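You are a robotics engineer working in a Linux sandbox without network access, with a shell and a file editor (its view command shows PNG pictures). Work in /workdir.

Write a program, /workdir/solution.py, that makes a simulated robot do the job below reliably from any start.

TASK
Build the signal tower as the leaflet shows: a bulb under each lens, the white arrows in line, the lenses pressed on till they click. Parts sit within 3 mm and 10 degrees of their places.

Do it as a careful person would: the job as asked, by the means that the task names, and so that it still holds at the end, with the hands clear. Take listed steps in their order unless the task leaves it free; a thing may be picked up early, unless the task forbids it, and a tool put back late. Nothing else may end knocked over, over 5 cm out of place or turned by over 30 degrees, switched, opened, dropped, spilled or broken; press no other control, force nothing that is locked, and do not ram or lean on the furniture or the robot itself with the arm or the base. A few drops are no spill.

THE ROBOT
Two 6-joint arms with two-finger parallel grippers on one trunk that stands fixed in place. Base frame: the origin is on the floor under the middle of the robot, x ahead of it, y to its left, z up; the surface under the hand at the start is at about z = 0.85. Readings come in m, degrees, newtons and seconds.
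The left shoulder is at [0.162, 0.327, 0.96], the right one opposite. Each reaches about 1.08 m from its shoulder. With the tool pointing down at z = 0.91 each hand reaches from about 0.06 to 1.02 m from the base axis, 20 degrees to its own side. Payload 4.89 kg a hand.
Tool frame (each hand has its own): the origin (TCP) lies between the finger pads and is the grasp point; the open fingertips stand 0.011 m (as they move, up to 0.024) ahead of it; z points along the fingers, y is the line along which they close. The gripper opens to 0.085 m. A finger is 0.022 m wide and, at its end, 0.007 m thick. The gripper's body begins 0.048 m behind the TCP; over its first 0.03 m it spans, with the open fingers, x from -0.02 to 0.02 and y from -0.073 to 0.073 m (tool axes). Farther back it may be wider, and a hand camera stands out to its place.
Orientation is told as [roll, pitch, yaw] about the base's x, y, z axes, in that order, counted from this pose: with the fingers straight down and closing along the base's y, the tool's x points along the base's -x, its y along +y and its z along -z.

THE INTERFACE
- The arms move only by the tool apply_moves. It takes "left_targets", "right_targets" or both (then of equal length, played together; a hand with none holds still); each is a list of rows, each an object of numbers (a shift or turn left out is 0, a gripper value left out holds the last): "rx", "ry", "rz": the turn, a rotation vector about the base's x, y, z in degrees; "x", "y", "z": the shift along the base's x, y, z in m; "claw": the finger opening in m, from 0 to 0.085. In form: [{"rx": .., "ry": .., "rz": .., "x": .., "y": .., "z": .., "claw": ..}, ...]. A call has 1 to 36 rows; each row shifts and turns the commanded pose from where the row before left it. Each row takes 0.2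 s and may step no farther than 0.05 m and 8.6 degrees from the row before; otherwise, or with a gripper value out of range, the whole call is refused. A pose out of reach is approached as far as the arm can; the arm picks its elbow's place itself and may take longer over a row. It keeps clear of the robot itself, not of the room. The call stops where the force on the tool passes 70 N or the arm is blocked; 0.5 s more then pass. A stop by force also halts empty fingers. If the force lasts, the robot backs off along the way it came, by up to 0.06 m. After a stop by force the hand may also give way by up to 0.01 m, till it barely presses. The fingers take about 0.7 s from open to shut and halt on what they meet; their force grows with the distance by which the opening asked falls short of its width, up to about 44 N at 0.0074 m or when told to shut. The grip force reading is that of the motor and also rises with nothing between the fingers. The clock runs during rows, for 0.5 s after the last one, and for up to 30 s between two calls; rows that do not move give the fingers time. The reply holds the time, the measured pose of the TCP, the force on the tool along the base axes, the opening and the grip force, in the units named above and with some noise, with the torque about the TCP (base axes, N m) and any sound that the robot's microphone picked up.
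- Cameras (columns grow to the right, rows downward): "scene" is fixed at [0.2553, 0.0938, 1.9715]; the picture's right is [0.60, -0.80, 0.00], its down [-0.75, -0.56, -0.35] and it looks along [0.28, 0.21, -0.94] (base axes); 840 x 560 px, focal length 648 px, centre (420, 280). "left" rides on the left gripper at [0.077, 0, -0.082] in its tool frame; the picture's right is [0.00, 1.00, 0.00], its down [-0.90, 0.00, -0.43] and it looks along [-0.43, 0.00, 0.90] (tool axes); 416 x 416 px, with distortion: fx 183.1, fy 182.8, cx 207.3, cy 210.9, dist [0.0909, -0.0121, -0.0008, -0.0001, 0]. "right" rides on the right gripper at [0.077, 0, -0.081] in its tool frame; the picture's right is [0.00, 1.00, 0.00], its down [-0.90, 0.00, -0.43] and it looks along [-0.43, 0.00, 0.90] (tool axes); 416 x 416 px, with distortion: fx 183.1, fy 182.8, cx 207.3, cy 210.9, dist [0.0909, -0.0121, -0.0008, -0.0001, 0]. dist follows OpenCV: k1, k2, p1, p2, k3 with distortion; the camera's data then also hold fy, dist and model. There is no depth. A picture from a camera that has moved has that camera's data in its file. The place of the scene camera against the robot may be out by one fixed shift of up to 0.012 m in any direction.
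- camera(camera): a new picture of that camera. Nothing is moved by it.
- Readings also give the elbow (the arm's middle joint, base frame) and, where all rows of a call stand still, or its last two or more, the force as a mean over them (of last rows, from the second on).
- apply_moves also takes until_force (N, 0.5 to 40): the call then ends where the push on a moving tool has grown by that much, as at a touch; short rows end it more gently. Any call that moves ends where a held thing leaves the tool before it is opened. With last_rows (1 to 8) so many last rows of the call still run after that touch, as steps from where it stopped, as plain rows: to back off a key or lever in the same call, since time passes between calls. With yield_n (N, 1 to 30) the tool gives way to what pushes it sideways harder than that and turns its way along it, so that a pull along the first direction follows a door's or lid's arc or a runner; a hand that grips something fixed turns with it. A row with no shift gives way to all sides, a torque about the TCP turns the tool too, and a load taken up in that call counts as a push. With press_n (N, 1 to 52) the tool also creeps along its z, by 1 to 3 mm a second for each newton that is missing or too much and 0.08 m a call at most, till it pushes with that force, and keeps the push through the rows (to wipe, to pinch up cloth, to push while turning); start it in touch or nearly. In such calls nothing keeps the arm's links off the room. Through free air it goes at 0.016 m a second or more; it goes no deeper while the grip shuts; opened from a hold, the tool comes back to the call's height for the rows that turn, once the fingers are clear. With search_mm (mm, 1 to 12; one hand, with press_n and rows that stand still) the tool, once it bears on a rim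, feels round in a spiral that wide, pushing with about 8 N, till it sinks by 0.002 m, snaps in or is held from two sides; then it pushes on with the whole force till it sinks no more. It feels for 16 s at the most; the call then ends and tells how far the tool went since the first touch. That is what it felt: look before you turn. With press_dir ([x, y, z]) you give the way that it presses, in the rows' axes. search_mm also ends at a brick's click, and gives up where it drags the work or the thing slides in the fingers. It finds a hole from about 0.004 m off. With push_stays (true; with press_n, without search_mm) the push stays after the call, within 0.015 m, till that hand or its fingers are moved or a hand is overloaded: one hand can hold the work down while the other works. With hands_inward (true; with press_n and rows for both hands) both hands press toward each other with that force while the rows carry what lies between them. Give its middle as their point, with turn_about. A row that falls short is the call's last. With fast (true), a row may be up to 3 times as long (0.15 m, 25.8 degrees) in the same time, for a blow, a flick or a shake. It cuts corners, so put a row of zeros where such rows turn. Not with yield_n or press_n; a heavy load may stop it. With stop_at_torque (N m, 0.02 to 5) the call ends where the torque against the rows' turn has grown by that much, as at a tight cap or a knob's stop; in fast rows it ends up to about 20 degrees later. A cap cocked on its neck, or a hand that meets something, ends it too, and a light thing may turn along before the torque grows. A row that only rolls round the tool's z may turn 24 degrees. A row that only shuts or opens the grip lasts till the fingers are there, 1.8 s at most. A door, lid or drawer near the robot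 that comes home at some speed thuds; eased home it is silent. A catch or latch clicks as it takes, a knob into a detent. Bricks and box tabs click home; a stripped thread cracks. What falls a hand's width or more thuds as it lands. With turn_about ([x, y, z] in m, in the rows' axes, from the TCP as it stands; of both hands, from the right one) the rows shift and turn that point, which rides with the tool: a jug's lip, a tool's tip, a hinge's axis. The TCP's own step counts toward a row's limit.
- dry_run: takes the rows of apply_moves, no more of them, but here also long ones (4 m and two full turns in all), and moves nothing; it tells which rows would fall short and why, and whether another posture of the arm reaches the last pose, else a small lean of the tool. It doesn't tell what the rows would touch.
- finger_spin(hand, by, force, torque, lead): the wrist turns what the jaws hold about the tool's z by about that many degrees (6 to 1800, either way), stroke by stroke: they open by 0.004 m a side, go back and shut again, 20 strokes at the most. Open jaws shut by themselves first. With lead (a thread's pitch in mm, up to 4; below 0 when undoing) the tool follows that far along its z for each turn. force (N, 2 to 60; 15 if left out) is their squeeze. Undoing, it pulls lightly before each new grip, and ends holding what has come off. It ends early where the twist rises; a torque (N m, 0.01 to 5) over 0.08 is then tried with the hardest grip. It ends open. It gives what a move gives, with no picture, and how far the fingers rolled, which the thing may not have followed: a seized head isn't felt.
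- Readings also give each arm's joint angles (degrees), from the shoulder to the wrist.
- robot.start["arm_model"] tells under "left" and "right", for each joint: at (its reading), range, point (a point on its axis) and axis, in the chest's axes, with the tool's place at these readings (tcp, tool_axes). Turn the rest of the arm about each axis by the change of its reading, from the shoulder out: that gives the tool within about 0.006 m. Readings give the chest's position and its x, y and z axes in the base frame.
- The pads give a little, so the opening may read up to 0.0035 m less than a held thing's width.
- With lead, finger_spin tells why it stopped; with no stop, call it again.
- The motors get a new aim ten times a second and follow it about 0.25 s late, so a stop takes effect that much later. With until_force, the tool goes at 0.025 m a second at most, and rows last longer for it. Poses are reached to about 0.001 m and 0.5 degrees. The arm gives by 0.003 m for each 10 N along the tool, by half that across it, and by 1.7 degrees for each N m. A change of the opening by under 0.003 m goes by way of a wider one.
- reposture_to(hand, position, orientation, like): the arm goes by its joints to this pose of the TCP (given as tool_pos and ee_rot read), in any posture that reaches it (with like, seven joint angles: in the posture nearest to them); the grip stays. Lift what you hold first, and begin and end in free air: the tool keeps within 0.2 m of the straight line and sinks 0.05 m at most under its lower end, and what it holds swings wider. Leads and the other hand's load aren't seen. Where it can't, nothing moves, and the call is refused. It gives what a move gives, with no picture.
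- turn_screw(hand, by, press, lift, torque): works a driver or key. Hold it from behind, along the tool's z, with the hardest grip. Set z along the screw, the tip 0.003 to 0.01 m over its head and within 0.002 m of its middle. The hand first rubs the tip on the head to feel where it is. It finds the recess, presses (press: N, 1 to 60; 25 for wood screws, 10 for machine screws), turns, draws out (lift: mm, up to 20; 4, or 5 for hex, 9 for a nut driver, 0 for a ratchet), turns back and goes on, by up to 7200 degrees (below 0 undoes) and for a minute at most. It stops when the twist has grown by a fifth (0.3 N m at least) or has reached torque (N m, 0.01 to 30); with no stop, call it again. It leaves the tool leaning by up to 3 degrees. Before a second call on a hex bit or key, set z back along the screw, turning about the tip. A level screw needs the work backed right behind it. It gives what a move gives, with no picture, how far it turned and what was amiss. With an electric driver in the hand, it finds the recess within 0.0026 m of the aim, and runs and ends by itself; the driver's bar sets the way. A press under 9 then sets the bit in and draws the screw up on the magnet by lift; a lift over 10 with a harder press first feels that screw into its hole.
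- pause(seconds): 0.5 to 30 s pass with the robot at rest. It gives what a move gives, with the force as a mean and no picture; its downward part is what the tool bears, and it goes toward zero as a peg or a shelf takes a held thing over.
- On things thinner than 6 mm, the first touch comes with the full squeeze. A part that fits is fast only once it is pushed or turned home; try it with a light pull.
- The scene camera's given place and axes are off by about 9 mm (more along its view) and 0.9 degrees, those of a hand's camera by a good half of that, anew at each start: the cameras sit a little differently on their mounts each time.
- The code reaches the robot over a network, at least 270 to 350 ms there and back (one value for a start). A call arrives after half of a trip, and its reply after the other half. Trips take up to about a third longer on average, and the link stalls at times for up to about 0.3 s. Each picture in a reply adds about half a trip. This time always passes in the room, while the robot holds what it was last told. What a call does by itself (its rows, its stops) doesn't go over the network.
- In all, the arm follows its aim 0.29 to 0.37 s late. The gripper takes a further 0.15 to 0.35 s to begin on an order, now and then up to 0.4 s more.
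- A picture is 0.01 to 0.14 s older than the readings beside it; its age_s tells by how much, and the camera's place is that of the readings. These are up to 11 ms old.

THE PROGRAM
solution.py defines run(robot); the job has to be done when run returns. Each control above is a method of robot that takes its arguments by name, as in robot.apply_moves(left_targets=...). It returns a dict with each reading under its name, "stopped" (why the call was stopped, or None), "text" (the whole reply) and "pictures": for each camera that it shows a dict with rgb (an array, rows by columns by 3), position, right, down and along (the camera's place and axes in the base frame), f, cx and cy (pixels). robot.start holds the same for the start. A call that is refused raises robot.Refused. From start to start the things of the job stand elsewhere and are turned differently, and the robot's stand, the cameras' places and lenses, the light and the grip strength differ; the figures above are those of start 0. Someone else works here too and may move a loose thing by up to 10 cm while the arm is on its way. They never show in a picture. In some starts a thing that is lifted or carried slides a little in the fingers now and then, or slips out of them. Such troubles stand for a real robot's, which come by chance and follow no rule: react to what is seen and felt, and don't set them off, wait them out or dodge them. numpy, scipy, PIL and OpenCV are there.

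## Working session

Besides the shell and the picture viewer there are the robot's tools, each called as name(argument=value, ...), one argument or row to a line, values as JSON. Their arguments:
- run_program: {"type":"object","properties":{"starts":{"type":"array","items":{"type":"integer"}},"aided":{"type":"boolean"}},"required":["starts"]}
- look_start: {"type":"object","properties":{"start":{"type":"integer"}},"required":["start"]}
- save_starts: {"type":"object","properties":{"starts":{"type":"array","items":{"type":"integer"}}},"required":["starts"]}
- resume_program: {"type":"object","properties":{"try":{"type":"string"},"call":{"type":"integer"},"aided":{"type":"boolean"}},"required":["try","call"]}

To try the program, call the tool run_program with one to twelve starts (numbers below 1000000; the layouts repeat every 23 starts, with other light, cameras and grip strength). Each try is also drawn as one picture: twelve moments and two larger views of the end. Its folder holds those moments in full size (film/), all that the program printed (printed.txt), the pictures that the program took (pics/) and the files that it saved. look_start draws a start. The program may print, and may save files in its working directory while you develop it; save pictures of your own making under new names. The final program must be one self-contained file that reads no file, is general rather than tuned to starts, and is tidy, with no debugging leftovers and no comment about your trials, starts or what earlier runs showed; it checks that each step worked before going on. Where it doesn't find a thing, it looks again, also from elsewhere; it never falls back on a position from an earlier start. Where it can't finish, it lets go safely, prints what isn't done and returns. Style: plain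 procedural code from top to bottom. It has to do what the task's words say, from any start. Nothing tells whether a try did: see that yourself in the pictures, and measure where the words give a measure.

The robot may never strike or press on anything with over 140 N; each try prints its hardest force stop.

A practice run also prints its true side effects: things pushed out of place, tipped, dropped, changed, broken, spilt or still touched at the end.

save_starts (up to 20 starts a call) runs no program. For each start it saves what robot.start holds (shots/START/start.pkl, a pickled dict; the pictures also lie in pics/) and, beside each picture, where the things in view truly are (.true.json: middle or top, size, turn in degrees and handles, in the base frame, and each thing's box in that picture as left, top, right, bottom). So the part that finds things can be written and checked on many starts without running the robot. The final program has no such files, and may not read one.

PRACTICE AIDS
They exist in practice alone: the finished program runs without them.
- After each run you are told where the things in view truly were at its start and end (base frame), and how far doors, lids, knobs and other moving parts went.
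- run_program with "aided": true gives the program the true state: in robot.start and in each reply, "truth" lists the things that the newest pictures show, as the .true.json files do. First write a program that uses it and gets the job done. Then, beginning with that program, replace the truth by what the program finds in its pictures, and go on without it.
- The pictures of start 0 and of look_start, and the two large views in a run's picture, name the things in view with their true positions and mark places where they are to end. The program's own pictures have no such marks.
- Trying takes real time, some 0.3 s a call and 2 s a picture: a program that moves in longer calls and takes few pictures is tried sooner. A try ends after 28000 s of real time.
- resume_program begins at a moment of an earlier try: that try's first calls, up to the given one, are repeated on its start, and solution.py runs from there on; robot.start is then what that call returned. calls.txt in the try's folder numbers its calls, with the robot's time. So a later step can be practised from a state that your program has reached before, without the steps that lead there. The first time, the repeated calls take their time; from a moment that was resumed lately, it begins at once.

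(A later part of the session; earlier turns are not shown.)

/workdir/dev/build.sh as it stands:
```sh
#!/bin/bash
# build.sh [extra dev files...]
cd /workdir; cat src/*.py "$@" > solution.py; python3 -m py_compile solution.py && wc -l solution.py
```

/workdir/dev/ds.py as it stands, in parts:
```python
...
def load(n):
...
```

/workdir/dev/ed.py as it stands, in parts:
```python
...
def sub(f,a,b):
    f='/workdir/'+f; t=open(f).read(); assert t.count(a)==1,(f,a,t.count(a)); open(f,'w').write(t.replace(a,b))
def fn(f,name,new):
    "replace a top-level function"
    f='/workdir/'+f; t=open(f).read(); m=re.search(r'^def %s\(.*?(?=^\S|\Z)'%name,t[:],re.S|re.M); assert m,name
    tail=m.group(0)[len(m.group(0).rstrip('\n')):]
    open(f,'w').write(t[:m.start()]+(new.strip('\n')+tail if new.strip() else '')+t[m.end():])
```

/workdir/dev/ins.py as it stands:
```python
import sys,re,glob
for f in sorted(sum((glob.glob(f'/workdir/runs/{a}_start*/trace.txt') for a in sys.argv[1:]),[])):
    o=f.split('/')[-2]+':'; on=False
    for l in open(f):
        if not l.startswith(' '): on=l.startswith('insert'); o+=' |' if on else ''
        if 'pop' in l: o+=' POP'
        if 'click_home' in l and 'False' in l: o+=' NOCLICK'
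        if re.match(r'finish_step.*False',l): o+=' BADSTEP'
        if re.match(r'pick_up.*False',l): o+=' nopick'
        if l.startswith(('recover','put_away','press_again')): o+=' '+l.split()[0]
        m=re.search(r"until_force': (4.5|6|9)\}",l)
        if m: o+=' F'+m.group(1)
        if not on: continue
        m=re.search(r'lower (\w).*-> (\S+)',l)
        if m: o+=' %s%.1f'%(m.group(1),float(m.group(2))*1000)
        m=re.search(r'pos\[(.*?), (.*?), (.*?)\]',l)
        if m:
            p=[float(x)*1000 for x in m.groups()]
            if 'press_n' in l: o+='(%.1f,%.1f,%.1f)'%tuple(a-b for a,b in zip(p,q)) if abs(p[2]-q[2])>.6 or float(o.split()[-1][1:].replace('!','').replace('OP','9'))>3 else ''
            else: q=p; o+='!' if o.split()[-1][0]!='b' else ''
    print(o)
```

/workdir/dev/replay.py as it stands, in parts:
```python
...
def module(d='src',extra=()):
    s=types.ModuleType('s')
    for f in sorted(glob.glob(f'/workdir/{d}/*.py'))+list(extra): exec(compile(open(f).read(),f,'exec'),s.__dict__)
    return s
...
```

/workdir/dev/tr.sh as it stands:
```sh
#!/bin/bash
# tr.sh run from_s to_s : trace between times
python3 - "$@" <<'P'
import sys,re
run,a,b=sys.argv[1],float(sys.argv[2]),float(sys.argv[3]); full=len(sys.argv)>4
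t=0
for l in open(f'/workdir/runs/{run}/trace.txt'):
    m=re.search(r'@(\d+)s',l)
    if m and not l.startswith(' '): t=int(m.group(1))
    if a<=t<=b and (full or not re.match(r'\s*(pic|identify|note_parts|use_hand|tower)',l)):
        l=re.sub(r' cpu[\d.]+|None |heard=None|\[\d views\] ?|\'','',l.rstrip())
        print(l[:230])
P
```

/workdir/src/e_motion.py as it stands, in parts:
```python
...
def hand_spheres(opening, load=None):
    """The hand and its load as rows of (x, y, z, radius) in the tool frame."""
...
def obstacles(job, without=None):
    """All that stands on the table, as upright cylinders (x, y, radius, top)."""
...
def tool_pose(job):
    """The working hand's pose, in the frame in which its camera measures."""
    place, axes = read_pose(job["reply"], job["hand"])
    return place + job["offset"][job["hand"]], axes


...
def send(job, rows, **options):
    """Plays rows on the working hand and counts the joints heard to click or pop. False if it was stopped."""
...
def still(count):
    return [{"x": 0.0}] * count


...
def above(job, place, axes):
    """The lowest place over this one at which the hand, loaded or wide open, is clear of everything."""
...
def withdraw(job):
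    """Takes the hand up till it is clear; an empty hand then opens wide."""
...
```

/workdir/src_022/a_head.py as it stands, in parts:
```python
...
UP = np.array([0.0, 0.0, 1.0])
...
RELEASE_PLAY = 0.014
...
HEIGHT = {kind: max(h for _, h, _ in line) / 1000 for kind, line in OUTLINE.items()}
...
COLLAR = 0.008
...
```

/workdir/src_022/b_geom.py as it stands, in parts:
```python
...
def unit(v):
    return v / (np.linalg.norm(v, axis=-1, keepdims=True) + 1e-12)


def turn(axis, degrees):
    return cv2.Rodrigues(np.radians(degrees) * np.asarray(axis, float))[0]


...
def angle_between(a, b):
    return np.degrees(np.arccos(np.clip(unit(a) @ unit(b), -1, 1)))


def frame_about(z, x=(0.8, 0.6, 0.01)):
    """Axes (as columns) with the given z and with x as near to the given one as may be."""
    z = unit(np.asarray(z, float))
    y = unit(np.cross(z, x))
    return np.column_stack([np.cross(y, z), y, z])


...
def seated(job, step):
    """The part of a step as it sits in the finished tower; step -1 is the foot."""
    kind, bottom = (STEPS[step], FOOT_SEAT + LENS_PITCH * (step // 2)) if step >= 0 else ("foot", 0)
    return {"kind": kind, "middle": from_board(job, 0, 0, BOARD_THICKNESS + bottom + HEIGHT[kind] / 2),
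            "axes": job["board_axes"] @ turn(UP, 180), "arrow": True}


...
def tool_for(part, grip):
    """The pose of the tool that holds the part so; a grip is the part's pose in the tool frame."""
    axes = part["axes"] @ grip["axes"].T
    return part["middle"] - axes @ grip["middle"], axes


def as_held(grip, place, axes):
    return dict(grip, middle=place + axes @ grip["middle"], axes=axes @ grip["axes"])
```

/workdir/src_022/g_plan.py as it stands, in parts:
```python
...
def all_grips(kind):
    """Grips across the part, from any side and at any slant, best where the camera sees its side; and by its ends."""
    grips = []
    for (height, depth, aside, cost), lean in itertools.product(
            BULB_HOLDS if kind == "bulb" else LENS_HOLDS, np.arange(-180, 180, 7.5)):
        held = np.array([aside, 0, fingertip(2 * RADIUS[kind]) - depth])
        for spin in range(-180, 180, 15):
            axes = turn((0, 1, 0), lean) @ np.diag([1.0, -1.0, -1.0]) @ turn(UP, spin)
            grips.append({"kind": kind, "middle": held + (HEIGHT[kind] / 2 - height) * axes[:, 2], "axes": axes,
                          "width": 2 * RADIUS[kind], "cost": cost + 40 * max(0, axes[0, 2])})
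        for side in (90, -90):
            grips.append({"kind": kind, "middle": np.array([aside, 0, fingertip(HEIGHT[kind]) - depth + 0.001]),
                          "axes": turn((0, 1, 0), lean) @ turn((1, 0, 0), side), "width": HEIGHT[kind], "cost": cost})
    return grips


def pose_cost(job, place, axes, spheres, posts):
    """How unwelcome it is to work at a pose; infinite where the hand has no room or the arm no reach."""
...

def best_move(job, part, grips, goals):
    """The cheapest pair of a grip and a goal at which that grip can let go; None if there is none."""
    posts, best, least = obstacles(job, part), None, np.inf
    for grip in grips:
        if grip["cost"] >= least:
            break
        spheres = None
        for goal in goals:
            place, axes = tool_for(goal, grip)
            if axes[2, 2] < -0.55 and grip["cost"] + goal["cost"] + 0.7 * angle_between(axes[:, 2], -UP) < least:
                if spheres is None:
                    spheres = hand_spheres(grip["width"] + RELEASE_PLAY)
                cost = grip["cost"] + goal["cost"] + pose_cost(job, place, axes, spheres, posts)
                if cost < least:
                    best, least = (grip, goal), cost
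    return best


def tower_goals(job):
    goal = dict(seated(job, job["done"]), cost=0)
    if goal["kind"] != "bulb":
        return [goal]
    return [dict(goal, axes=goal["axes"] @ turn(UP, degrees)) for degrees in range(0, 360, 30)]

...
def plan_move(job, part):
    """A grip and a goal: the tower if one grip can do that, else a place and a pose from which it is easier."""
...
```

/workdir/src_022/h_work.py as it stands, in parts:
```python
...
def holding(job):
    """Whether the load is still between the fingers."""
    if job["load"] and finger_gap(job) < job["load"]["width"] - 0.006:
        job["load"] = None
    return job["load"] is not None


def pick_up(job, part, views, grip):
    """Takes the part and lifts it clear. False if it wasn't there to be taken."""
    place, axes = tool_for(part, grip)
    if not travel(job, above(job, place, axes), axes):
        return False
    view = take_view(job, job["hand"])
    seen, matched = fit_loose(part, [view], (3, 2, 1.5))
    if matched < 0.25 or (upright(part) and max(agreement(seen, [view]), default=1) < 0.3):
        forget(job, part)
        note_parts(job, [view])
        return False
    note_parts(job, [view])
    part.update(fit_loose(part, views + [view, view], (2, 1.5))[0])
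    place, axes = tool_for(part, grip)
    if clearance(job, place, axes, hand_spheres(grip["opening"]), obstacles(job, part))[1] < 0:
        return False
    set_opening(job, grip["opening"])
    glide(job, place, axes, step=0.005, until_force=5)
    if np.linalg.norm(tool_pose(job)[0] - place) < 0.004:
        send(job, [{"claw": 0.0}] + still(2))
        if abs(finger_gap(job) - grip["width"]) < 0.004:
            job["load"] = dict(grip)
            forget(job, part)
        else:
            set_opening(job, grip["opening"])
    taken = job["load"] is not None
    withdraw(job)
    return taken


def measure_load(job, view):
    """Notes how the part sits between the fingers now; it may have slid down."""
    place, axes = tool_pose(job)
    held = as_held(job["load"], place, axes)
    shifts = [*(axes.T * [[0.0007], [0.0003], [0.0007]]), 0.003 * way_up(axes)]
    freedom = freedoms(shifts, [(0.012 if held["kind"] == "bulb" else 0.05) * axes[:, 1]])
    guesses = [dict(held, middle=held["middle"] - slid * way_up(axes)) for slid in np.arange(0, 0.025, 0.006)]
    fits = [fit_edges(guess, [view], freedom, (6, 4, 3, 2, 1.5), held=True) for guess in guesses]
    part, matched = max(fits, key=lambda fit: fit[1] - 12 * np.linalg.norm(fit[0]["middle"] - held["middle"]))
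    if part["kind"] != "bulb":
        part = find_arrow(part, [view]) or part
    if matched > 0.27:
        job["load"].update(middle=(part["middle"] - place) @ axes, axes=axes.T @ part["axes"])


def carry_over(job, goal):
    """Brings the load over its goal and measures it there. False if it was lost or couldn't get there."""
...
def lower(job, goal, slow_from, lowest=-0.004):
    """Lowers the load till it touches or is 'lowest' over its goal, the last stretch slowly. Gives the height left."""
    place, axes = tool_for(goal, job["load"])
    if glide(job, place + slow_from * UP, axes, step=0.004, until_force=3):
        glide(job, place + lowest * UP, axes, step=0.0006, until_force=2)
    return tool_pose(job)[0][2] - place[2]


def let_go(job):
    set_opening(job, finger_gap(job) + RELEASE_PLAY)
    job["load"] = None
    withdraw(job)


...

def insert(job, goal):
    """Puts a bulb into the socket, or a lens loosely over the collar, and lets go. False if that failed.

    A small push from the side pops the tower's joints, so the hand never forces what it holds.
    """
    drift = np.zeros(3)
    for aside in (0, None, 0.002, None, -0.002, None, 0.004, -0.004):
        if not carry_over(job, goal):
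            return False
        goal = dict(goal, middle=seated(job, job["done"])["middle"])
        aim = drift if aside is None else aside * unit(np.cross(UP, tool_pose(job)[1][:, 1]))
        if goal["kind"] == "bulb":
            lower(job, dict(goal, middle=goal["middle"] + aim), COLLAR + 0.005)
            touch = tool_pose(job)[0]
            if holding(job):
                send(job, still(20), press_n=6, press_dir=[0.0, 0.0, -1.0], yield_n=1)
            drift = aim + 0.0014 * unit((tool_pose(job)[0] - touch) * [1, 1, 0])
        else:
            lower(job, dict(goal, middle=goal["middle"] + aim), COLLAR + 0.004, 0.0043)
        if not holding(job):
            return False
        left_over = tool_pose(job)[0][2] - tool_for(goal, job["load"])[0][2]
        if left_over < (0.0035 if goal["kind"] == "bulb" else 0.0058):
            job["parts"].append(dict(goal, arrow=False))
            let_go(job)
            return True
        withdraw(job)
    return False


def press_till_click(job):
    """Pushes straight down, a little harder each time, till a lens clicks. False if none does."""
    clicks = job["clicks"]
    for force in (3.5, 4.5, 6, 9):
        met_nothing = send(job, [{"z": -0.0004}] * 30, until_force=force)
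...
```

```bash
cd /workdir/dev && python3 - <<'E'
from ed import *
sub('src/h_work.py','job["load"] = dict(grip)\n','job["load"] = dict(grip, as_taken=grip)\n')
sub('src/h_work.py','held = as_held(job["load"], place, axes)\n    shifts','held = as_held(job["load"]["as_taken"], place, axes)\n    shifts')
fn('src/h_work.py','insert','''
def insert(job, goal):
    """Puts a bulb into the socket, or a lens loosely over the collar, and lets go. False if that failed.

    A small push from the side pops the tower's joints, so the hand never forces what it holds. It lifts and
    tries again: farther down the chamfer if it slid on one, else a little to either side along the pads.
    """
    aim, offsets = np.zeros(3), itertools.cycle((0.0022, -0.0022, 0.0044, -0.0044, 0))
    for _ in range(8 if goal["kind"] == "bulb" else 5):
        if not carry_over(job, goal):
            return False
        goal, slide = dict(goal, middle=seated(job, job["done"])["middle"]), np.zeros(3)
        if goal["kind"] == "bulb":
            lower(job, dict(goal, middle=goal["middle"] + aim), COLLAR + 0.005)
            touch = tool_pose(job)[0]
            if holding(job):
                send(job, still(20), press_n=6, press_dir=[0.0, 0.0, -1.0], yield_n=1)
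            slide = tool_pose(job)[0] - touch
        else:
            lower(job, dict(goal, middle=goal["middle"] + aim), COLLAR + 0.004, 0.0043)
        if not holding(job):
            return False
        left_over = tool_pose(job)[0][2] - tool_for(goal, job["load"])[0][2]
        if left_over < (0.003 if goal["kind"] == "bulb" else 0.0058):
            job["parts"].append(dict(goal, arrow=False))
            let_go(job)
            return True
        withdraw(job)
        if slide[2] < -0.0004:
            aim = aim + 0.0014 * unit(slide * [1, 1, 0])
        else:
            aim = next(offsets) * unit(np.cross(UP, tool_pose(job)[1][:, 1]))
    return False
''')
sub('src/g_plan.py','''                          "axes": turn((0, 1, 0), lean) @ turn((1, 0, 0), side), "width": HEIGHT[kind], "cost": cost})''',
'''                          "axes": turn((0, 1, 0), lean) @ turn((1, 0, 0), side), "width": HEIGHT[kind],
                          "cost": cost if kind == "bulb" else cost + 80})''')
fn('src/g_plan.py','best_move','''
def best_move(job, part, grips, goals):
    """The cheapest pair of a grip and a goal at which that grip can let go; None if there is none.

    A lying goal is rolled about its own axis so that the hand comes from above.
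    """
    posts, best, least = obstacles(job, part), None, np.inf
    for grip in grips:
        if grip["cost"] >= least:
            break
        spheres, roll = None, frame_about(grip["axes"][:, 2], (0.01, 0, -1)).T @ grip["axes"]
        for goal in goals:
            if abs(goal["axes"][2, 2]) < 0.5:
                goal = dict(goal, axes=goal["axes"] @ roll)
            place, axes = tool_for(goal, grip)
            if axes[2, 2] < -0.55 and grip["cost"] + goal["cost"] + 0.7 * angle_between(axes[:, 2], -UP) < least:
                if spheres is None:
                    spheres = hand_spheres(grip["width"] + RELEASE_PLAY)
                cost = grip["cost"] + goal["cost"] + pose_cost(job, place, axes, spheres, posts)
                if cost < least:
                    best, least = (grip, goal), cost
    return best
''')
E
cat > t23.py <<'E'
from replay import *
import time
s=module('src',['trace.py'])
D=pickle.load(open('snap/plan_022_start120.pkl','rb'))
for j,p in D: j.pop('views',None); j['reply']={k:v for k,v in j['reply'].items() if k!='pictures'}
pickle.dump(D,open('snap/plan_022_start120.pkl','wb'))
for i,(job,part) in enumerate(D):
    if part['axes'][2,2]>.8: continue
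    r=s.plan_move(job,part); print(s._T[-1], s.tool_for(r[1],r[0])[1][2]*100)
E
OMP_NUM_THREADS=1 python3 t23.py
```

```text
plan_move red(713.8 300.8 875.1 t90 a-47 s0.83) -> [grip(5.0 0.0 7.6 lean82.5 spin-15 w0.075 c32) red(620.5 13.8 875.0 t90 a135)]  @648s cpu1.6 [ 13.1  -0.  -99.1]
plan_move red(688.7 321.8 874.6 t90 a-39 s0.83) -> [grip(5.0 0.0 6.9 lean90.0 spin-15 w0.075 c33) red(620.5 13.8 875.0 t90 a135)]  @682s cpu1.4 [  -0.    0. -100.]
plan_move red(629.6 2.9 870.9 t179 a39 s0.87) -> [grip(3.5 0.0 3.4 lean135.0 spin60 w0.075 c42) red(620.5 13.8 875.0 t90 a15)]  @736s cpu6.3 [-70.7   0.  -70.7]
plan_move red(628.2 -163.1 886.7 t90 a-75 s0.82) -> [grip(3.0 0.0 10.9 lean37.5 spin-0 w0.075 c37) red(621.7 -155.9 883.2 t0 a-45)]  @790s cpu1.3 [-60.9   0.  -79.3]
plan_move red(631.0 -169.7 882.8 t180 a83 s0.85) -> [grip(3.0 0.0 3.0 lean142.5 spin60 w0.075 c35) red(636.0 -169.9 887.0 t90 a105)]  @872s cpu6.3 [-79.3  -0.  -60.9]
plan_move red(634.6 -170.2 882.8 t180 a49 s0.86) -> [grip(3.0 0.0 3.0 lean142.5 spin60 w0.075 c35) red(636.0 -169.9 887.0 t90 a105)]  @923s cpu5.9 [-79.3  -0.  -60.9]
plan_move red(633.7 -170.3 882.8 t180 a56 s0.85) -> [grip(3.0 0.0 3.0 lean142.5 spin60 w0.075 c35) red(636.0 -169.9 887.0 t90 a-75)]  @974s cpu5.1 [-79.3  -0.  -60.9]
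plan_move red(634.1 -171.2 882.6 t180 a65 s0.85) -> [grip(3.0 0.0 3.0 lean142.5 spin60 w0.075 c36) red(636.0 -169.9 887.0 t90 a-75)]  @1025s cpu4.3 [-79.3  -0.  -60.9]
plan_move red(633.2 -171.1 883.0 t180 a89 s0.85) -> [grip(3.0 0.0 3.0 lean142.5 spin75 w0.075 c34) red(636.0 -169.9 887.0 t90 a-75)]  @1112s cpu4.3 [-79.3  -0.  -60.9]
plan_move red(634.3 -171.1 883.0 t180 a43 s0.85) -> [grip(3.0 0.0 3.0 lean142.5 spin60 w0.075 c35) red(636.0 -169.9 887.0 t90 a-75)]  @1163s cpu4.5 [-79.3  -0.  -60.9]
plan_move red(634.4 -170.4 882.8 t180 a46 s0.85) -> [grip(3.0 0.0 3.0 lean142.5 spin75 w0.075 c35) red(636.0 -169.9 887.0 t90 a105)]  @1214s cpu4.5 [-79.3  -0.  -60.9]
plan_move red(639.5 -169.4 886.8 t90 a-74 s0.83) -> [grip(3.0 0.0 10.9 lean37.5 spin-0 w0.075 c37) red(636.0 -169.9 883.2 t0 a-45)]  @1268s cpu1.0 [-60.9   0.  -79.3]
plan_move red(648.3 -179.3 883.1 t180 a52 s0.85) -> [grip(3.0 0.0 3.0 lean142.5 spin-150 w0.075 c34) red(650.2 -184.0 887.0 t90 a-45)]  @1353s cpu4.9 [-79.3  -0.  -60.9]
plan_move red(653.6 -191.2 886.9 t90 a107 s0.81) -> [grip(3.0 0.0 10.9 lean37.5 spin-0 w0.075 c37) red(650.2 -184.0 883.2 t0 a105)]  @1399s cpu1.1 [-60.9   0.  -79.3]
```

```bash
cd /workdir && dev/build.sh dev/trace.py && rm -rf src_023 && cp -r src src_023 && df -h . | tail -1
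```

```text
1662 solution.py
/dev/vda        252G  6.9G   75G   9% /
```

run_program(
  starts=[123,124,125,126,127,128,129,130,131,132,133,134],
)

```text
start 123: the program ran to its end; ended at 587 s after 205 calls; force stops 0; side effects: none; picture: runs/023_start123/film.png
truly, at the start (base frame, m): bulb middle [0.754, -0.274, 0.877], turned -28.0 degrees; bulb middle [0.633, -0.152, 0.865], turned 11.0 degrees; bulb middle [0.949, -0.035, 0.877], turned -42.0 degrees; green lens middle [0.863, -0.124, 0.886], turned 81.0 degrees; orange lens middle [0.749, -0.059, 0.88], turned -146.0 degrees; red lens middle [0.594, -0.221, 0.878], turned 126.0 degrees; tower foot middle [0.778, -0.184, 0.903], turned -135.0 degrees; grey kit board middle [0.774, -0.18, 0.86], turned -135.0 degrees; black cylinder middle [0.832, -0.313, 0.909], turned -24.0 degrees; black cylinder middle [0.831, -0.387, 0.909], turned 13.0 degrees
truly, at the end (base frame, m): bulb middle [0.777, -0.184, 0.992], turned 70.0 degrees; bulb middle [0.778, -0.184, 1.032], turned 109.0 degrees; bulb middle [0.778, -0.183, 0.952], turned 57.0 degrees; green lens middle [0.778, -0.184, 0.961], turned -134.0 degrees; orange lens middle [0.778, -0.184, 1.001], turned -135.0 degrees; red lens middle [0.778, -0.184, 1.038], turned -135.0 degrees
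truly, parts that move: loose front film margin turns from -100 (shut) to 100 (open) degrees: 0.1 at the start, 0.1 to 0.1 on the way, 0.1 at the end; emergency stop button slides from 0 (shut) to 5 (open) mm: 0 at the start, 0 to 0 on the way, 0 at the end
The tower is built.
heard [(75, 'snap'), (149, 'snap'), (202, 'snap')]

start 124: the program ran to its end; ended at 1218 s after 477 calls; force stops 0; side effects: tower red on the floor; picture: runs/023_start124/film.png
truly, at the start (base frame, m): bulb middle [0.856, 0.212, 0.877], turned -101.0 degrees; bulb middle [0.939, 0.198, 0.877], turned 177.0 degrees; bulb middle [0.655, -0.042, 0.877], turned 80.0 degrees; green lens middle [0.652, 0.06, 0.88], turned 160.0 degrees; orange lens middle [0.728, -0.063, 0.886], turned 135.0 degrees; red lens middle [0.725, 0.172, 0.871], turned -46.0 degrees; black cylinder middle [0.831, -0.175, 0.909], turned 13.0 degrees
truly, at the end (base frame, m): bulb middle [0.778, 0.028, 1.032], turned 179.0 degrees; green lens middle [0.778, 0.028, 0.961], turned -136.0 degrees; orange lens middle [0.778, 0.028, 1.001], turned -134.0 degrees
truly, parts that move: loose front film margin turns from -100 (shut) to 100 (open) degrees: 0.1 at the start, 0.1 to 0.1 on the way, 0.1 at the end; emergency stop button slides from 0 (shut) to 5 (open) mm: 0 at the start, 0 to 0 on the way, 0 at the end; loose back film margin turns from -100 (shut) to 100 (open) degrees: -0 at the start, -0 to -0 on the way, -0 at the end
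The red slipped from the fingers.
The red slipped from the fingers.
The red slipped from the fingers.
The red slipped from the fingers.
Not done: red
heard [(70, 'snap'), (131, 'snap'), (148, 'pop'), (160, 'snap'), (338, 'thud, thud')]

start 125: the program ran to its end; ended at 638 s after 228 calls; force stops 0; side effects: none; picture: runs/023_start125/film.png
truly, at the start (base frame, m): bulb middle [0.384, 0.613, 0.865], turned -11.0 degrees; bulb middle [0.527, 0.348, 0.877], turned -178.0 degrees; bulb middle [0.413, 0.471, 0.865], turned 8.0 degrees; green lens middle [0.631, 0.23, 0.88], turned 48.0 degrees; orange lens middle [0.465, 0.295, 0.886], turned 77.0 degrees; red lens middle [0.382, 0.126, 0.871], turned 87.0 degrees; tower foot middle [0.53, 0.42, 0.903], turned -90.0 degrees; grey kit board middle [0.525, 0.42, 0.86], turned -90.0 degrees; black cylinder middle [0.66, 0.367, 0.909], turned 21.0 degrees; black cylinder middle [0.71, 0.42, 0.909], turned -16.0 degrees; black cylinder middle [0.759, 0.474, 0.909], turned -53.0 degrees
truly, at the end (base frame, m): green lens middle [0.53, 0.42, 0.961], turned -88.0 degrees; orange lens middle [0.53, 0.42, 1.001], turned -90.0 degrees; red lens middle [0.53, 0.42, 1.038], turned -90.0 degrees; tower foot middle [0.53, 0.42, 0.903], turned -90.0 degrees; grey kit board middle [0.525, 0.42, 0.86], turned -90.0 degrees
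truly, parts that move: emergency stop button slides from 0 (shut) to 5 (open) mm: 0 at the start, 0 to 0 on the way, 0 at the end
The tower is built.
heard [(77, 'snap'), (133, 'snap'), (225, 'snap')]

start 126: the program ran to its end; ended at 496 s after 178 calls; force stops 0; side effects: none; picture: runs/023_start126/film.png
truly, at the start (base frame, m): bulb middle [0.604, 0.454, 0.877], turned 87.0 degrees; bulb middle [0.653, 0.479, 0.865], turned -76.0 degrees; bulb middle [0.414, 0.624, 0.865], turned -47.0 degrees; green lens middle [0.4, 0.305, 0.874], turned -72.0 degrees; orange lens middle [0.515, 0.617, 0.886], turned 165.0 degrees; red lens middle [0.399, 0.546, 0.871], turned -162.0 degrees; tower foot middle [0.53, 0.42, 0.903], turned -90.0 degrees; grey kit board middle [0.525, 0.42, 0.86], turned -90.0 degrees
truly, at the end (base frame, m): green lens middle [0.53, 0.42, 0.961], turned -89.0 degrees; orange lens middle [0.53, 0.42, 1.001], turned -90.0 degrees; red lens middle [0.53, 0.42, 1.038], turned -89.0 degrees; tower foot middle [0.53, 0.42, 0.903], turned -90.0 degrees; grey kit board middle [0.525, 0.42, 0.86], turned -90.0 degrees
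truly, parts that move: emergency stop button slides from 0 (shut) to 5 (open) mm: 0 at the start, 0 to 0 on the way, 0 at the end
The tower is built.
heard [(71, 'snap'), (124, 'snap'), (175, 'snap')]

start 127: the program ran to its end; ended at 653 s after 227 calls; force stops 0; side effects: none; picture: runs/023_start127/film.png
truly, at the start (base frame, m): bulb middle [0.403, 0.454, 0.865], turned -85.0 degrees; bulb middle [0.418, 0.193, 0.865], turned 146.0 degrees; bulb middle [0.505, 0.648, 0.858], turned 171.0 degrees; green lens middle [0.496, 0.124, 0.886], turned 25.0 degrees; orange lens middle [0.511, 0.274, 0.886], turned -97.0 degrees; red lens middle [0.601, 0.115, 0.878], turned 11.0 degrees; tower foot middle [0.53, 0.37, 0.903], turned -90.0 degrees; grey kit board middle [0.525, 0.37, 0.86], turned -90.0 degrees; black cylinder middle [0.66, 0.317, 0.909], turned 21.0 degrees; black cylinder middle [0.71, 0.37, 0.909], turned -16.0 degrees; black cylinder middle [0.759, 0.424, 0.909], turned -53.0 degrees; black cylinder middle [0.712, 0.264, 0.909], turned 58.0 degrees
truly, at the end (base frame, m): green lens middle [0.53, 0.37, 0.961], turned -90.0 degrees; orange lens middle [0.53, 0.37, 1.001], turned -90.0 degrees; red lens middle [0.53, 0.37, 1.038], turned -91.0 degrees; tower foot middle [0.53, 0.37, 0.903], turned -90.0 degrees; grey kit board middle [0.525, 0.37, 0.86], turned -90.0 degrees
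truly, parts that move: emergency stop button slides from 0 (shut) to 5 (open) mm: 0 at the start, 0 to 0 on the way, 0 at the end; loose front film margin turns from -100 (shut) to 100 (open) degrees: 0.1 at the start, 0.1 to 0.1 on the way, 0.1 at the end
The tower is built.
heard [(81, 'snap'), (133, 'snap'), (224, 'snap')]

start 128: the program ran to its end; ended at 556 s after 192 calls; force stops 0; side effects: none; picture: runs/023_start128/film.png
truly, at the start (base frame, m): bulb middle [0.577, 0.72, 0.865], turned -16.0 degrees; bulb middle [0.624, 0.663, 0.877], turned 40.0 degrees; bulb middle [0.523, 0.253, 0.877], turned -170.0 degrees; green lens middle [0.61, 0.179, 0.886], turned 150.0 degrees; orange lens middle [0.476, 0.697, 0.874], turned 99.0 degrees; red lens middle [0.437, 0.382, 0.871], turned -133.0 degrees; emergency stop button middle [0.588, 0.986, 0.995], slid to 0.0 (shut 0.0, open 0.005); loose front film margin middle [0.584, 1.06, 0.922], turned to 0.1 degrees (shut -100.0, open 100.0); wooden dowel middle [0.623, 0.99, 0.899], turned -55.0 degrees; loose back film margin middle [0.724, 0.951, 1.019], turned to -0.0 degrees (shut -100.0, open 100.0); teach pendant middle [0.679, 1.071, 0.951], turned -90.0 degrees
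truly, at the end (base frame, m): green lens middle [0.58, 0.42, 0.961], turned -90.0 degrees; orange lens middle [0.58, 0.42, 1.001], turned -90.0 degrees; red lens middle [0.58, 0.42, 1.038], turned -90.0 degrees; tower foot middle [0.58, 0.42, 0.903], turned -90.0 degrees; grey kit board middle [0.575, 0.42, 0.86], turned -90.0 degrees
truly, parts that move: emergency stop button slides from 0 (shut) to 5 (open) mm: 0 at the start, 0 to 0 on the way, 0 at the end; loose front film margin turns from -100 (shut) to 100 (open) degrees: 0.1 at the start, 0.1 to 0.1 on the way, 0.1 at the end; loose back film margin turns from -100 (shut) to 100 (open) degrees: -0 at the start, -0 to -0 on the way, -0 at the end
The tower is built.
heard [(71, 'snap'), (129, 'snap'), (147, 'pop'), (159, 'snap'), (189, 'snap')]

start 129: the program ran to its end; ended at 480 s after 184 calls; force stops 0; side effects: none; picture: runs/023_start129/film.png
truly, at the start (base frame, m): bulb middle [0.97, 0.092, 0.865], turned 38.0 degrees; bulb middle [0.717, 0.13, 0.865], turned -161.0 degrees; bulb middle [0.721, -0.107, 0.877], turned -116.0 degrees; green lens middle [0.612, -0.145, 0.886], turned 58.0 degrees; orange lens middle [0.844, 0.116, 0.886], turned -17.0 degrees; red lens middle [0.728, -0.186, 0.871], turned -63.0 degrees; black cylinder middle [0.831, -0.175, 0.909], turned 13.0 degrees; black cylinder middle [0.832, -0.101, 0.909], turned -24.0 degrees; tower foot middle [0.778, 0.028, 0.903], turned -135.0 degrees
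truly, at the end (base frame, m): green lens middle [0.778, 0.028, 0.961], turned -133.0 degrees; orange lens middle [0.778, 0.028, 1.001], turned -134.0 degrees; red lens middle [0.778, 0.028, 1.038], turned -133.0 degrees
truly, parts that move: loose back film margin turns from -100 (shut) to 100 (open) degrees: -0 at the start, -0 to -0 on the way, -0 at the end
The tower is built.
heard [(73, 'snap'), (124, 'snap'), (181, 'snap')]

start 130: the program ran to its end; ended at 532 s after 196 calls; force stops 0; side effects: none; picture: runs/023_start130/film.png
truly, at the start (base frame, m): bulb middle [0.757, 0.381, 0.865], turned 106.0 degrees; bulb middle [0.68, 0.584, 0.877], turned -88.0 degrees; bulb middle [0.526, 0.516, 0.865], turned -16.0 degrees; green lens middle [0.588, 0.229, 0.886], turned 73.0 degrees; orange lens middle [0.523, 0.575, 0.88], turned -180.0 degrees; red lens middle [0.492, 0.332, 0.871], turned 28.0 degrees; tower foot middle [0.63, 0.37, 0.903], turned -90.0 degrees; grey kit board middle [0.625, 0.37, 0.86], turned -90.0 degrees
truly, at the end (base frame, m): green lens middle [0.63, 0.37, 0.961], turned -90.0 degrees; orange lens middle [0.63, 0.37, 1.001], turned -90.0 degrees; red lens middle [0.63, 0.37, 1.038], turned -89.0 degrees
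truly, parts that move: emergency stop button slides from 0 (shut) to 5 (open) mm: 0 at the start, 0 to 0 on the way, 0 at the end
The tower is built.
heard [(84, 'snap'), (136, 'snap'), (193, 'snap')]

start 131: the program ran to its end; ended at 545 s after 192 calls; force stops 0; side effects: none; picture: runs/023_start131/film.png
truly, at the start (base frame, m): bulb middle [0.906, -0.174, 0.865], turned -33.0 degrees; bulb middle [0.632, -0.164, 0.865], turned 110.0 degrees; bulb middle [0.863, 0.102, 0.865], turned -22.0 degrees; green lens middle [0.774, -0.261, 0.886], turned -42.0 degrees; orange lens middle [1.023, -0.081, 0.88], turned -160.0 degrees; red lens middle [0.691, -0.29, 0.883], turned -39.0 degrees
truly, at the end (base frame, m): bulb middle [0.813, -0.149, 1.032], turned -152.0 degrees; bulb middle [0.813, -0.148, 0.952], turned 76.0 degrees; green lens middle [0.813, -0.148, 0.961], turned -135.0 degrees; orange lens middle [0.813, -0.148, 1.001], turned -135.0 degrees; red lens middle [0.813, -0.148, 1.038], turned -135.0 degrees
truly, parts that move: emergency stop button slides from 0 (shut) to 5 (open) mm: 0 at the start, 0 to 0 on the way, 0 at the end; loose back film margin turns from -100 (shut) to 100 (open) degrees: -0 at the start, -0 to -0 on the way, -0 at the end
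The tower is built.
heard [(70, 'snap'), (138, 'snap'), (189, 'snap')]

start 132: the program ran to its end; ended at 596 s after 209 calls; force stops 0; side effects: none; picture: runs/023_start132/film.png
truly, at the start (base frame, m): bulb middle [0.628, 0.462, 0.877], turned -89.0 degrees; bulb middle [0.759, 0.387, 0.865], turned 63.0 degrees; bulb middle [0.508, 0.258, 0.865], turned 175.0 degrees; green lens middle [0.578, 0.122, 0.886], turned -27.0 degrees; orange lens middle [0.515, 0.616, 0.874], turned -38.0 degrees; red lens middle [0.701, 0.479, 0.883], turned -17.0 degrees; tower foot middle [0.63, 0.37, 0.903], turned -90.0 degrees; grey kit board middle [0.625, 0.37, 0.86], turned -90.0 degrees
truly, at the end (base frame, m): green lens middle [0.63, 0.37, 0.961], turned -90.0 degrees; orange lens middle [0.63, 0.37, 1.001], turned -90.0 degrees; red lens middle [0.63, 0.37, 1.038], turned -90.0 degrees
truly, parts that move: emergency stop button slides from 0 (shut) to 5 (open) mm: 0 at the start, 0 to 0 on the way, 0 at the end; loose back film margin turns from -100 (shut) to 100 (open) degrees: -0 at the start, -0 to -0 on the way, -0 at the end; loose front film margin turns from -100 (shut) to 100 (open) degrees: 0.1 at the start, 0.1 to 0.1 on the way, 0.1 at the end
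The tower is built.
heard [(70, 'snap'), (127, 'snap'), (206, 'snap')]

start 133: the program ran to its end; ended at 571 s after 213 calls; force stops 0; side effects: none; picture: runs/023_start133/film.png
truly, at the start (base frame, m): bulb middle [0.701, 0.561, 0.865], turned -146.0 degrees; bulb middle [0.433, 0.632, 0.865], turned 20.0 degrees; bulb middle [0.687, 0.474, 0.865], turned 152.0 degrees; green lens middle [0.623, 0.298, 0.886], turned 145.0 degrees; orange lens middle [0.466, 0.501, 0.874], turned -134.0 degrees; red lens middle [0.511, 0.313, 0.883], turned -91.0 degrees; tower foot middle [0.58, 0.42, 0.903], turned -90.0 degrees; grey kit board middle [0.575, 0.42, 0.86], turned -90.0 degrees
truly, at the end (base frame, m): green lens middle [0.58, 0.42, 0.961], turned -91.0 degrees; orange lens middle [0.58, 0.42, 1.001], turned -89.0 degrees; red lens middle [0.58, 0.42, 1.038], turned -89.0 degrees; tower foot middle [0.58, 0.42, 0.903], turned -90.0 degrees; grey kit board middle [0.575, 0.42, 0.86], turned -90.0 degrees
truly, parts that move: emergency stop button slides from 0 (shut) to 5 (open) mm: 0 at the start, 0 to 0 on the way, 0 at the end; loose back film margin turns from -100 (shut) to 100 (open) degrees: -0 at the start, -0 to -0 on the way, -0 at the end
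The green slipped from the fingers.
The tower is built.
heard [(107, 'snap'), (159, 'snap'), (210, 'snap')]

start 134: the program ran to its end; ended at 671 s after 237 calls; force stops 0; side effects: none; picture: runs/023_start134/film.png
truly, at the start (base frame, m): bulb middle [0.72, -0.1, 0.865], turned 154.0 degrees; bulb middle [0.812, -0.03, 0.877], turned 89.0 degrees; bulb middle [0.799, -0.253, 0.877], turned -19.0 degrees; green lens middle [0.612, -0.375, 0.874], turned 61.0 degrees; orange lens middle [1.0, -0.103, 0.874], turned 101.0 degrees; red lens middle [0.577, -0.143, 0.871], turned -86.0 degrees
truly, at the end (base frame, m): bulb middle [0.813, -0.149, 1.032], turned -107.0 degrees; bulb middle [0.813, -0.149, 0.952], turned -173.0 degrees; green lens middle [0.813, -0.148, 0.961], turned -135.0 degrees; orange lens middle [0.813, -0.148, 1.001], turned -135.0 degrees; red lens middle [0.813, -0.148, 1.038], turned -135.0 degrees
truly, parts that move: emergency stop button slides from 0 (shut) to 5 (open) mm: 0 at the start, 0 to 0 on the way, 0 at the end; loose back film margin turns from -100 (shut) to 100 (open) degrees: -0 at the start, -0 to -0 on the way, -0 at the end
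The tower is built.
heard [(79, 'snap'), (147, 'snap'), (234, 'snap')]
```

```bash
cd /workdir && grep -m3 calibrate runs/023_start124/trace.txt | cut -c1-200; dev/tr.sh 023_start124 380 900 | grep -v "look_at\|finish_step" | cut -c1-260
```

```text
  calibrate [5 views] -> True [778.074, 29.135, 850.114][1.039, -6.595, 3.239, -5.191, 0.292, -0.27][0.901, 1.06, 0.122] @27s cpu0.2
  calibrate [10 views] -> True [778.554, 29.595, 850.824][0.667, -4.176, 2.245, 0.951, 2.584, 0.828][0.918, 1.206, 0.028] @45s cpu0.5
  calibrate [5 views] -> True [777.15, 27.779, 850.2][1.091, 3.94, -18.202, -9.74, 2.338, 6.853][-0.559, -0.48, 0.19] @1102s cpu0.2
insert bulb(778.5 29.4 1032.8 t0 a136*) -> True  @402s
  measure_load view -> grip(-0.2 0.1 23.0 lean-0.3 spin-105 w0.041 c0)bulb(779.3 29.7 1056.0 t0 a136) @387s
  lower bulb(778.7 29.7 1032.8 t0 a136*) 0.0130 -> 0.0061  @393s
    #147 {until_force: 2} touch pos[0.7777, 0.0275, 1.0619] F[-1.2, 0.7, 1.2] gap0.0161 
  #148 {press_n: 6, yield_n: 1}  pos[0.7778, 0.0274, 1.056] F[0.2, 0.1, 7.6] gap0.0161 heard=pop
press_again 1 -45 ->  @433s
  #160 {}  pos[0.7715, 0.0283, 0.968] F[-0.2, 3.4, 0.0] gap0.0497 heard=snap
examine red(725.5 173.4 871.3 t0 a37 s0.76) -> red(725.7 173.0 871.1 t0 a-136* s0.74) @442s
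plan_move red(725.7 173.0 871.1 t0 a-136* s0.74) -> [grip(0.0 0.0 11.9 lean-0.0 spin-0 w0.075 c0) red(778.7 29.7 1038.8 t0 a136*)]  @442s
insert red(778.7 29.7 1038.8 t0 a136*) -> False  @519s
  measure_load view -> grip(-0.4 -0.6 12.8 lean-0.4 spin0 w0.075 c0)red(779.0 29.6 1061.5 t0 a136) @470s
  lower red(778.6 29.1 1038.8 t0 a136*) 0.0120 0.0043 -> 0.0059  @477s
  measure_load view -> grip(-0.3 -0.3 12.2 lean-0.5 spin0 w0.075 c0)red(778.9 29.3 1063.4 t0 a135) @481s
  lower red(777.0 30.6 1038.8 t0 a136*) 0.0120 0.0043 -> 0.0066  @487s
    #182 {until_force: 2} touch pos[0.7766, 0.0302, 1.0576] F[0.9, -0.8, 0.2] gap0.0494 
  measure_load view -> grip(-0.2 -0.3 12.4 lean-0.5 spin0 w0.075 c0)red(779.0 28.6 1061.7 t0 a136) @491s
  lower red(780.3 27.5 1038.8 t0 a136*) 0.0120 0.0043 -> 0.0059  @497s
    #187 {until_force: 2} touch pos[0.7805, 0.0272, 1.0571] F[-0.8, 0.0, 0.8] gap0.0494 
  measure_load view -> grip(-0.1 -0.5 12.4 lean-0.4 spin-0 w0.075 c0)red(778.2 29.1 1063.6 t0 a135) @501s
  lower red(775.4 32.5 1038.8 t0 a136*) 0.0120 0.0043 -> 0.0072  @507s
    #192 {until_force: 2} touch pos[0.7746, 0.0328, 1.0584] F[-0.3, 0.3, 0.7] gap0.0494 
  measure_load view -> grip(-0.2 -0.3 12.2 lean-0.4 spin0 w0.075 c0)red(778.5 30.1 1063.0 t0 a135) @511s
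  lower red(781.8 26.2 1038.8 t0 a136*) 0.0120 0.0043 -> 0.0075  @517s
    #197 {until_force: 2} touch pos[0.7817, 0.0238, 1.0585] F[0.4, -0.4, -0.1] gap0.0494 
put_away red(725.6 173.1 871.0 t1 a-136* s0.74) -> True  @539s
  set_down red(671.7 134.4 871.8 t0 a136) -> True  @539s
    measure_load view -> grip(-0.4 -0.6 12.1 lean-0.5 spin0 w0.075 c0)red(671.5 134.1 944.6 t0 a136) @524s
    lower red(671.7 134.4 871.8 t0 a136) 0.0060 -> -0.0005  @533s
      #202 {until_force: 2} touch pos[0.6704, 0.1339, 0.8834] F[0.3, 0.4, 0.2] gap0.0494 
examine red(671.7 134.4 871.8 t0 a136) -> red(670.8 135.2 871.1 t0 a136* s0.77) @547s
plan_move red(670.8 135.2 871.1 t0 a136* s0.77) -> [grip(0.7 0.0 11.9 lean7.5 spin-0 w0.075 c8) red(778.7 29.3 1038.8 t0 a136*)]  @547s
insert red(778.7 29.3 1038.8 t0 a136*) -> False  @569s
  travel [0.778, 0.03, 1.075]  -> False  @569s
    #216 {} stopped in row 11 (left hand): the held thing left the tool; the commanded pose is now the measured one pos[0.721, 0.0844, 0.9806] F[0.5, 0.3, -0.6] gap0.0 
recover  ->  @618s
examine red(755.6 166.7 874.7 t89 a-80 s0.78) -> red(755.8 166.1 874.6 t89 a-80 s0.80) @630s
plan_move red(755.8 166.1 874.6 t89 a-80 s0.80) -> [grip(5.0 0.0 6.9 lean90.0 spin-0 w0.075 c6) red(727.7 191.5 875.6 t90 a-104)]  @630s
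set_down red(727.7 191.5 875.6 t90 a-104) -> True  @664s
  measure_load view -> grip(5.2 -0.2 7.9 lean90.1 spin0 w0.075 c6)red(727.7 191.1 947.6 t90 a-104) @650s
  lower red(727.7 191.5 875.6 t90 a-104) 0.0060 -> -0.0004  @658s
    #253 {until_force: 2} touch pos[0.7249, 0.1852, 0.8831] F[-0.2, 0.4, -0.9] gap0.0498 
examine red(727.7 191.5 875.6 t90 a-104) -> red(727.8 192.3 875.2 t90 a-101 s0.83) @674s
plan_move red(727.8 192.3 875.2 t90 a-101 s0.83) -> [grip(3.0 0.0 10.9 lean37.5 spin-0 w0.075 c37) red(727.7 191.5 871.8 t0 a-44)]  @674s
set_down red(727.7 191.5 871.8 t0 a-44) -> False  @704s
    #268 {} stopped in row 5 (left hand): the held thing left the tool; the commanded pose is now the measured one pos[0.7294, 0.1878, 0.9527] F[0.7, 0.3, -0.6] gap0.0001 
recover  ->  @761s
examine red(590.6 231.3 872.1 t180 a45 s0.84) -> red(590.8 230.9 871.4 t179 a106 s0.85) @772s
plan_move red(590.8 230.9 871.4 t179 a106 s0.85) -> [grip(3.5 0.0 3.4 lean135.0 spin45 w0.075 c41) red(685.7 148.7 875.6 t90 a-134)]  @772s
set_down red(685.7 148.7 875.6 t90 a-134) -> False  @802s
  travel [0.686, 0.149, 0.953]  -> False  @802s
    #303 {} stopped in row 15 (left hand): the held thing left the tool; the commanded pose is now the measured one pos[0.6232, 0.2012, 0.9697] F[0.6, -1.1, -0.6] gap0.0 
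recover  ->  @852s
examine red(662.7 208.7 872.5 t179 a40 s0.80) -> red(662.6 208.1 871.4 t179 a90 s0.85) @864s
plan_move red(662.6 208.1 871.4 t179 a90 s0.85) -> [grip(3.5 0.0 3.4 lean135.0 spin45 w0.075 c41) red(699.7 162.9 875.6 t90 a-104)]  @864s
set_down red(699.7 162.9 875.6 t90 a-104) -> False  @894s
  travel [0.7, 0.163, 0.953]  -> False  @894s
    #337 {} stopped in row 17 (left hand): the held thing left the tool; the commanded pose is now the measured one pos[0.6799, 0.1855, 0.9706] F[-0.4, -0.1, 1.5] gap0.0 
```

View /workdir/runs/023_start124/film.png

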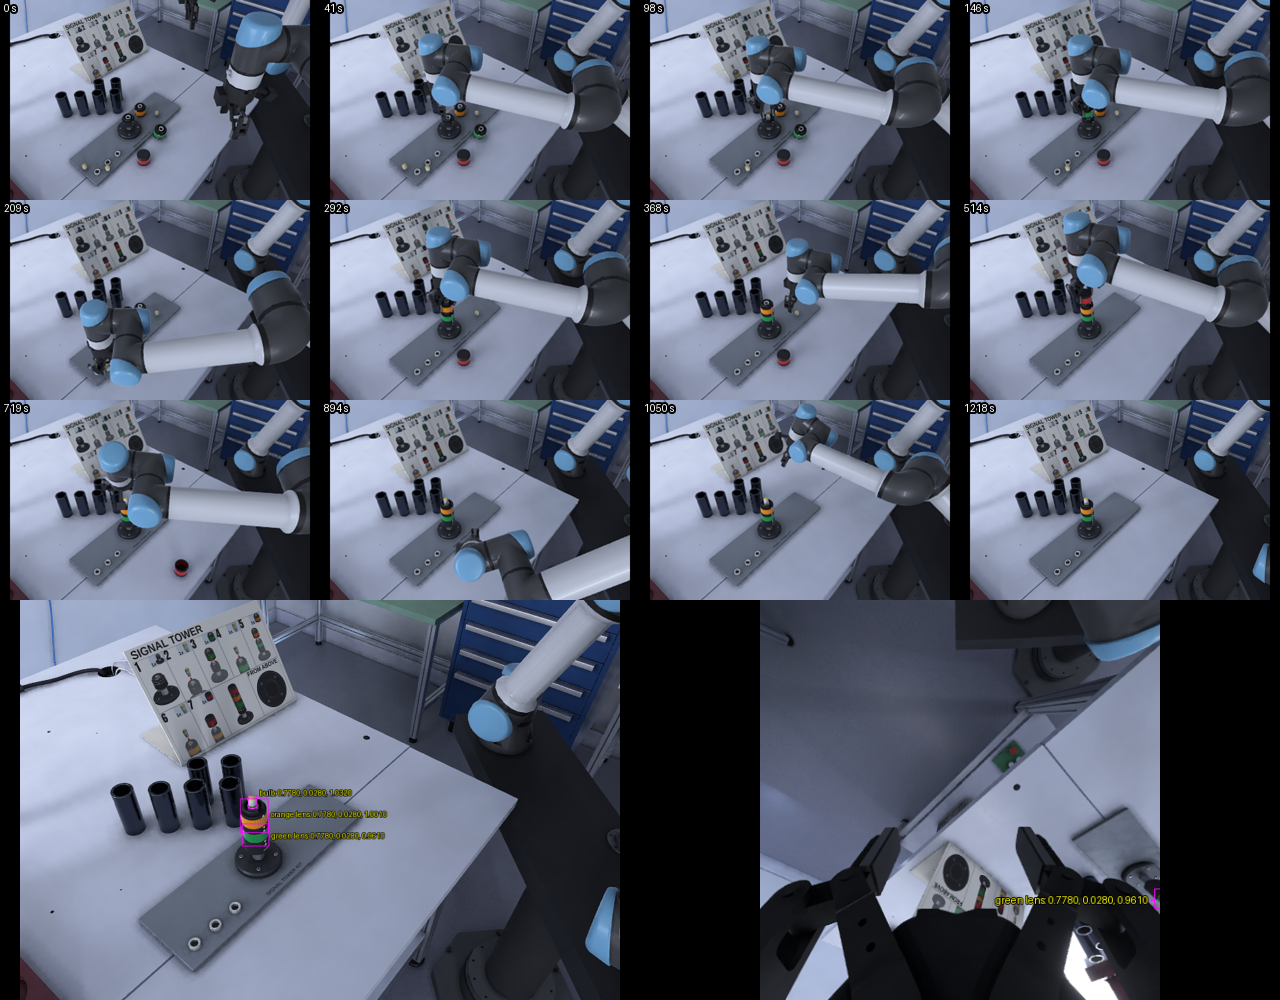

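```bash
cd /workdir && python3 dev/ins.py 015 016 017 018 022 023 | grep -o " [gor][0-9.]\+!\?" | sort | uniq -c | awk '{printf "%s:%s ", $2, $1}'; echo; cd dev; python3 - <<'E'
import pickle,numpy as np
D=pickle.load(open('/workdir/runs/023_start124/log.pkl','rb'))['log']
for i in range(172,190):
    n,k,r=D[i]
    rows=k.get('left_targets',[])
    print(i+1,n,len(rows),np.round([sum(x.get(a,0) for x in rows)*1000 for a in 'xyz'],1),k.get('until_force'),r['left_tool_pos'],r['left_contact_force'],r['left_ee_rot'],(r.get('stopped') or '')[:60])
E
```

```text
g2.5:1 g2.9:1 g3.0:1 g3.1!:1 g3.2:2 g3.4:1 g3.5:3 g3.6:8 g3.7:3 g3.8:4 g3.9:5 g4.0:7 g4.1:7 g4.1!:1 g4.2:4 g4.3:2 g4.4:3 g4.5:1 g4.6:1 g4.7:3 g4.8:2 g4.8!:2 g4.9:1 g5.0:1 g5.1:1 g5.2:2 g5.3!:1 g5.5:1 g5.7!:1 g5.8:1 g6.0!:1 g6.2!:1 o14.7!:1 o14.8!:1 o15.1!:2 o15.3!:1 o2.0:1 o2.6:1 o2.8:1 o2.9:1 o20.4!:1 o20.5!:2 o3.0:5 o3.0!:1 o3.1:1 o3.2:3 o3.3:2 o3.4:2 o3.5:1 o3.5!:1 o3.6:3 o3.7:3 o3.8:3 o3.8!:1 o3.9:5 o3.9!:1 o4.0:2 o4.1:2 o4.2:6 o4.3:4 o4.4:1 o4.5:2 o4.6:2 o4.7:4 o4.7!:1 o4.8:1 o4.9:2 o4.9!:1 o5.2:3 o5.4:1 o5.7:1 o6.4!:2 o7.1!:1 r1.8:1 r2.4:1 r2.5:2 r2.5!:1 r2.9:2 r3.0!:1 r3.1:3 r3.2:3 r3.3:2 r3.5:4 r3.5!:1 r3.6:5 r3.7:3 r3.8:2 r4.0:5 r4.1:4 r4.2:3 r4.2!:1 r4.3:3 r4.3!:1 r4.4!:1 r4.5:3 r4.6:4 r4.7:2 r4.8:1 r4.9:2 r5.0:1 r5.0!:1 r5.1:1 r5.8:1 r5.9:1 r5.9!:1 r6.1!:1 r6.6!:1 r7.2!:1 r7.5!:1 
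173 apply_moves 8 [ 0.2 -0.2 72. ] None [0.7241, 0.1704, 0.955] [0.6, -0.1, -0.4] [0.1, 0.4, 43.8] 
174 apply_moves 33 [  53.6 -141.9  119.7] None [0.7784, 0.0291, 1.0742] [-0.6, 0.1, -0.3] [-0.4, 0.3, -44.7] Traceback (most recent call last):
  File "<stdin>", line 6, in <module>
KeyError: 'left_tool_pos'
```

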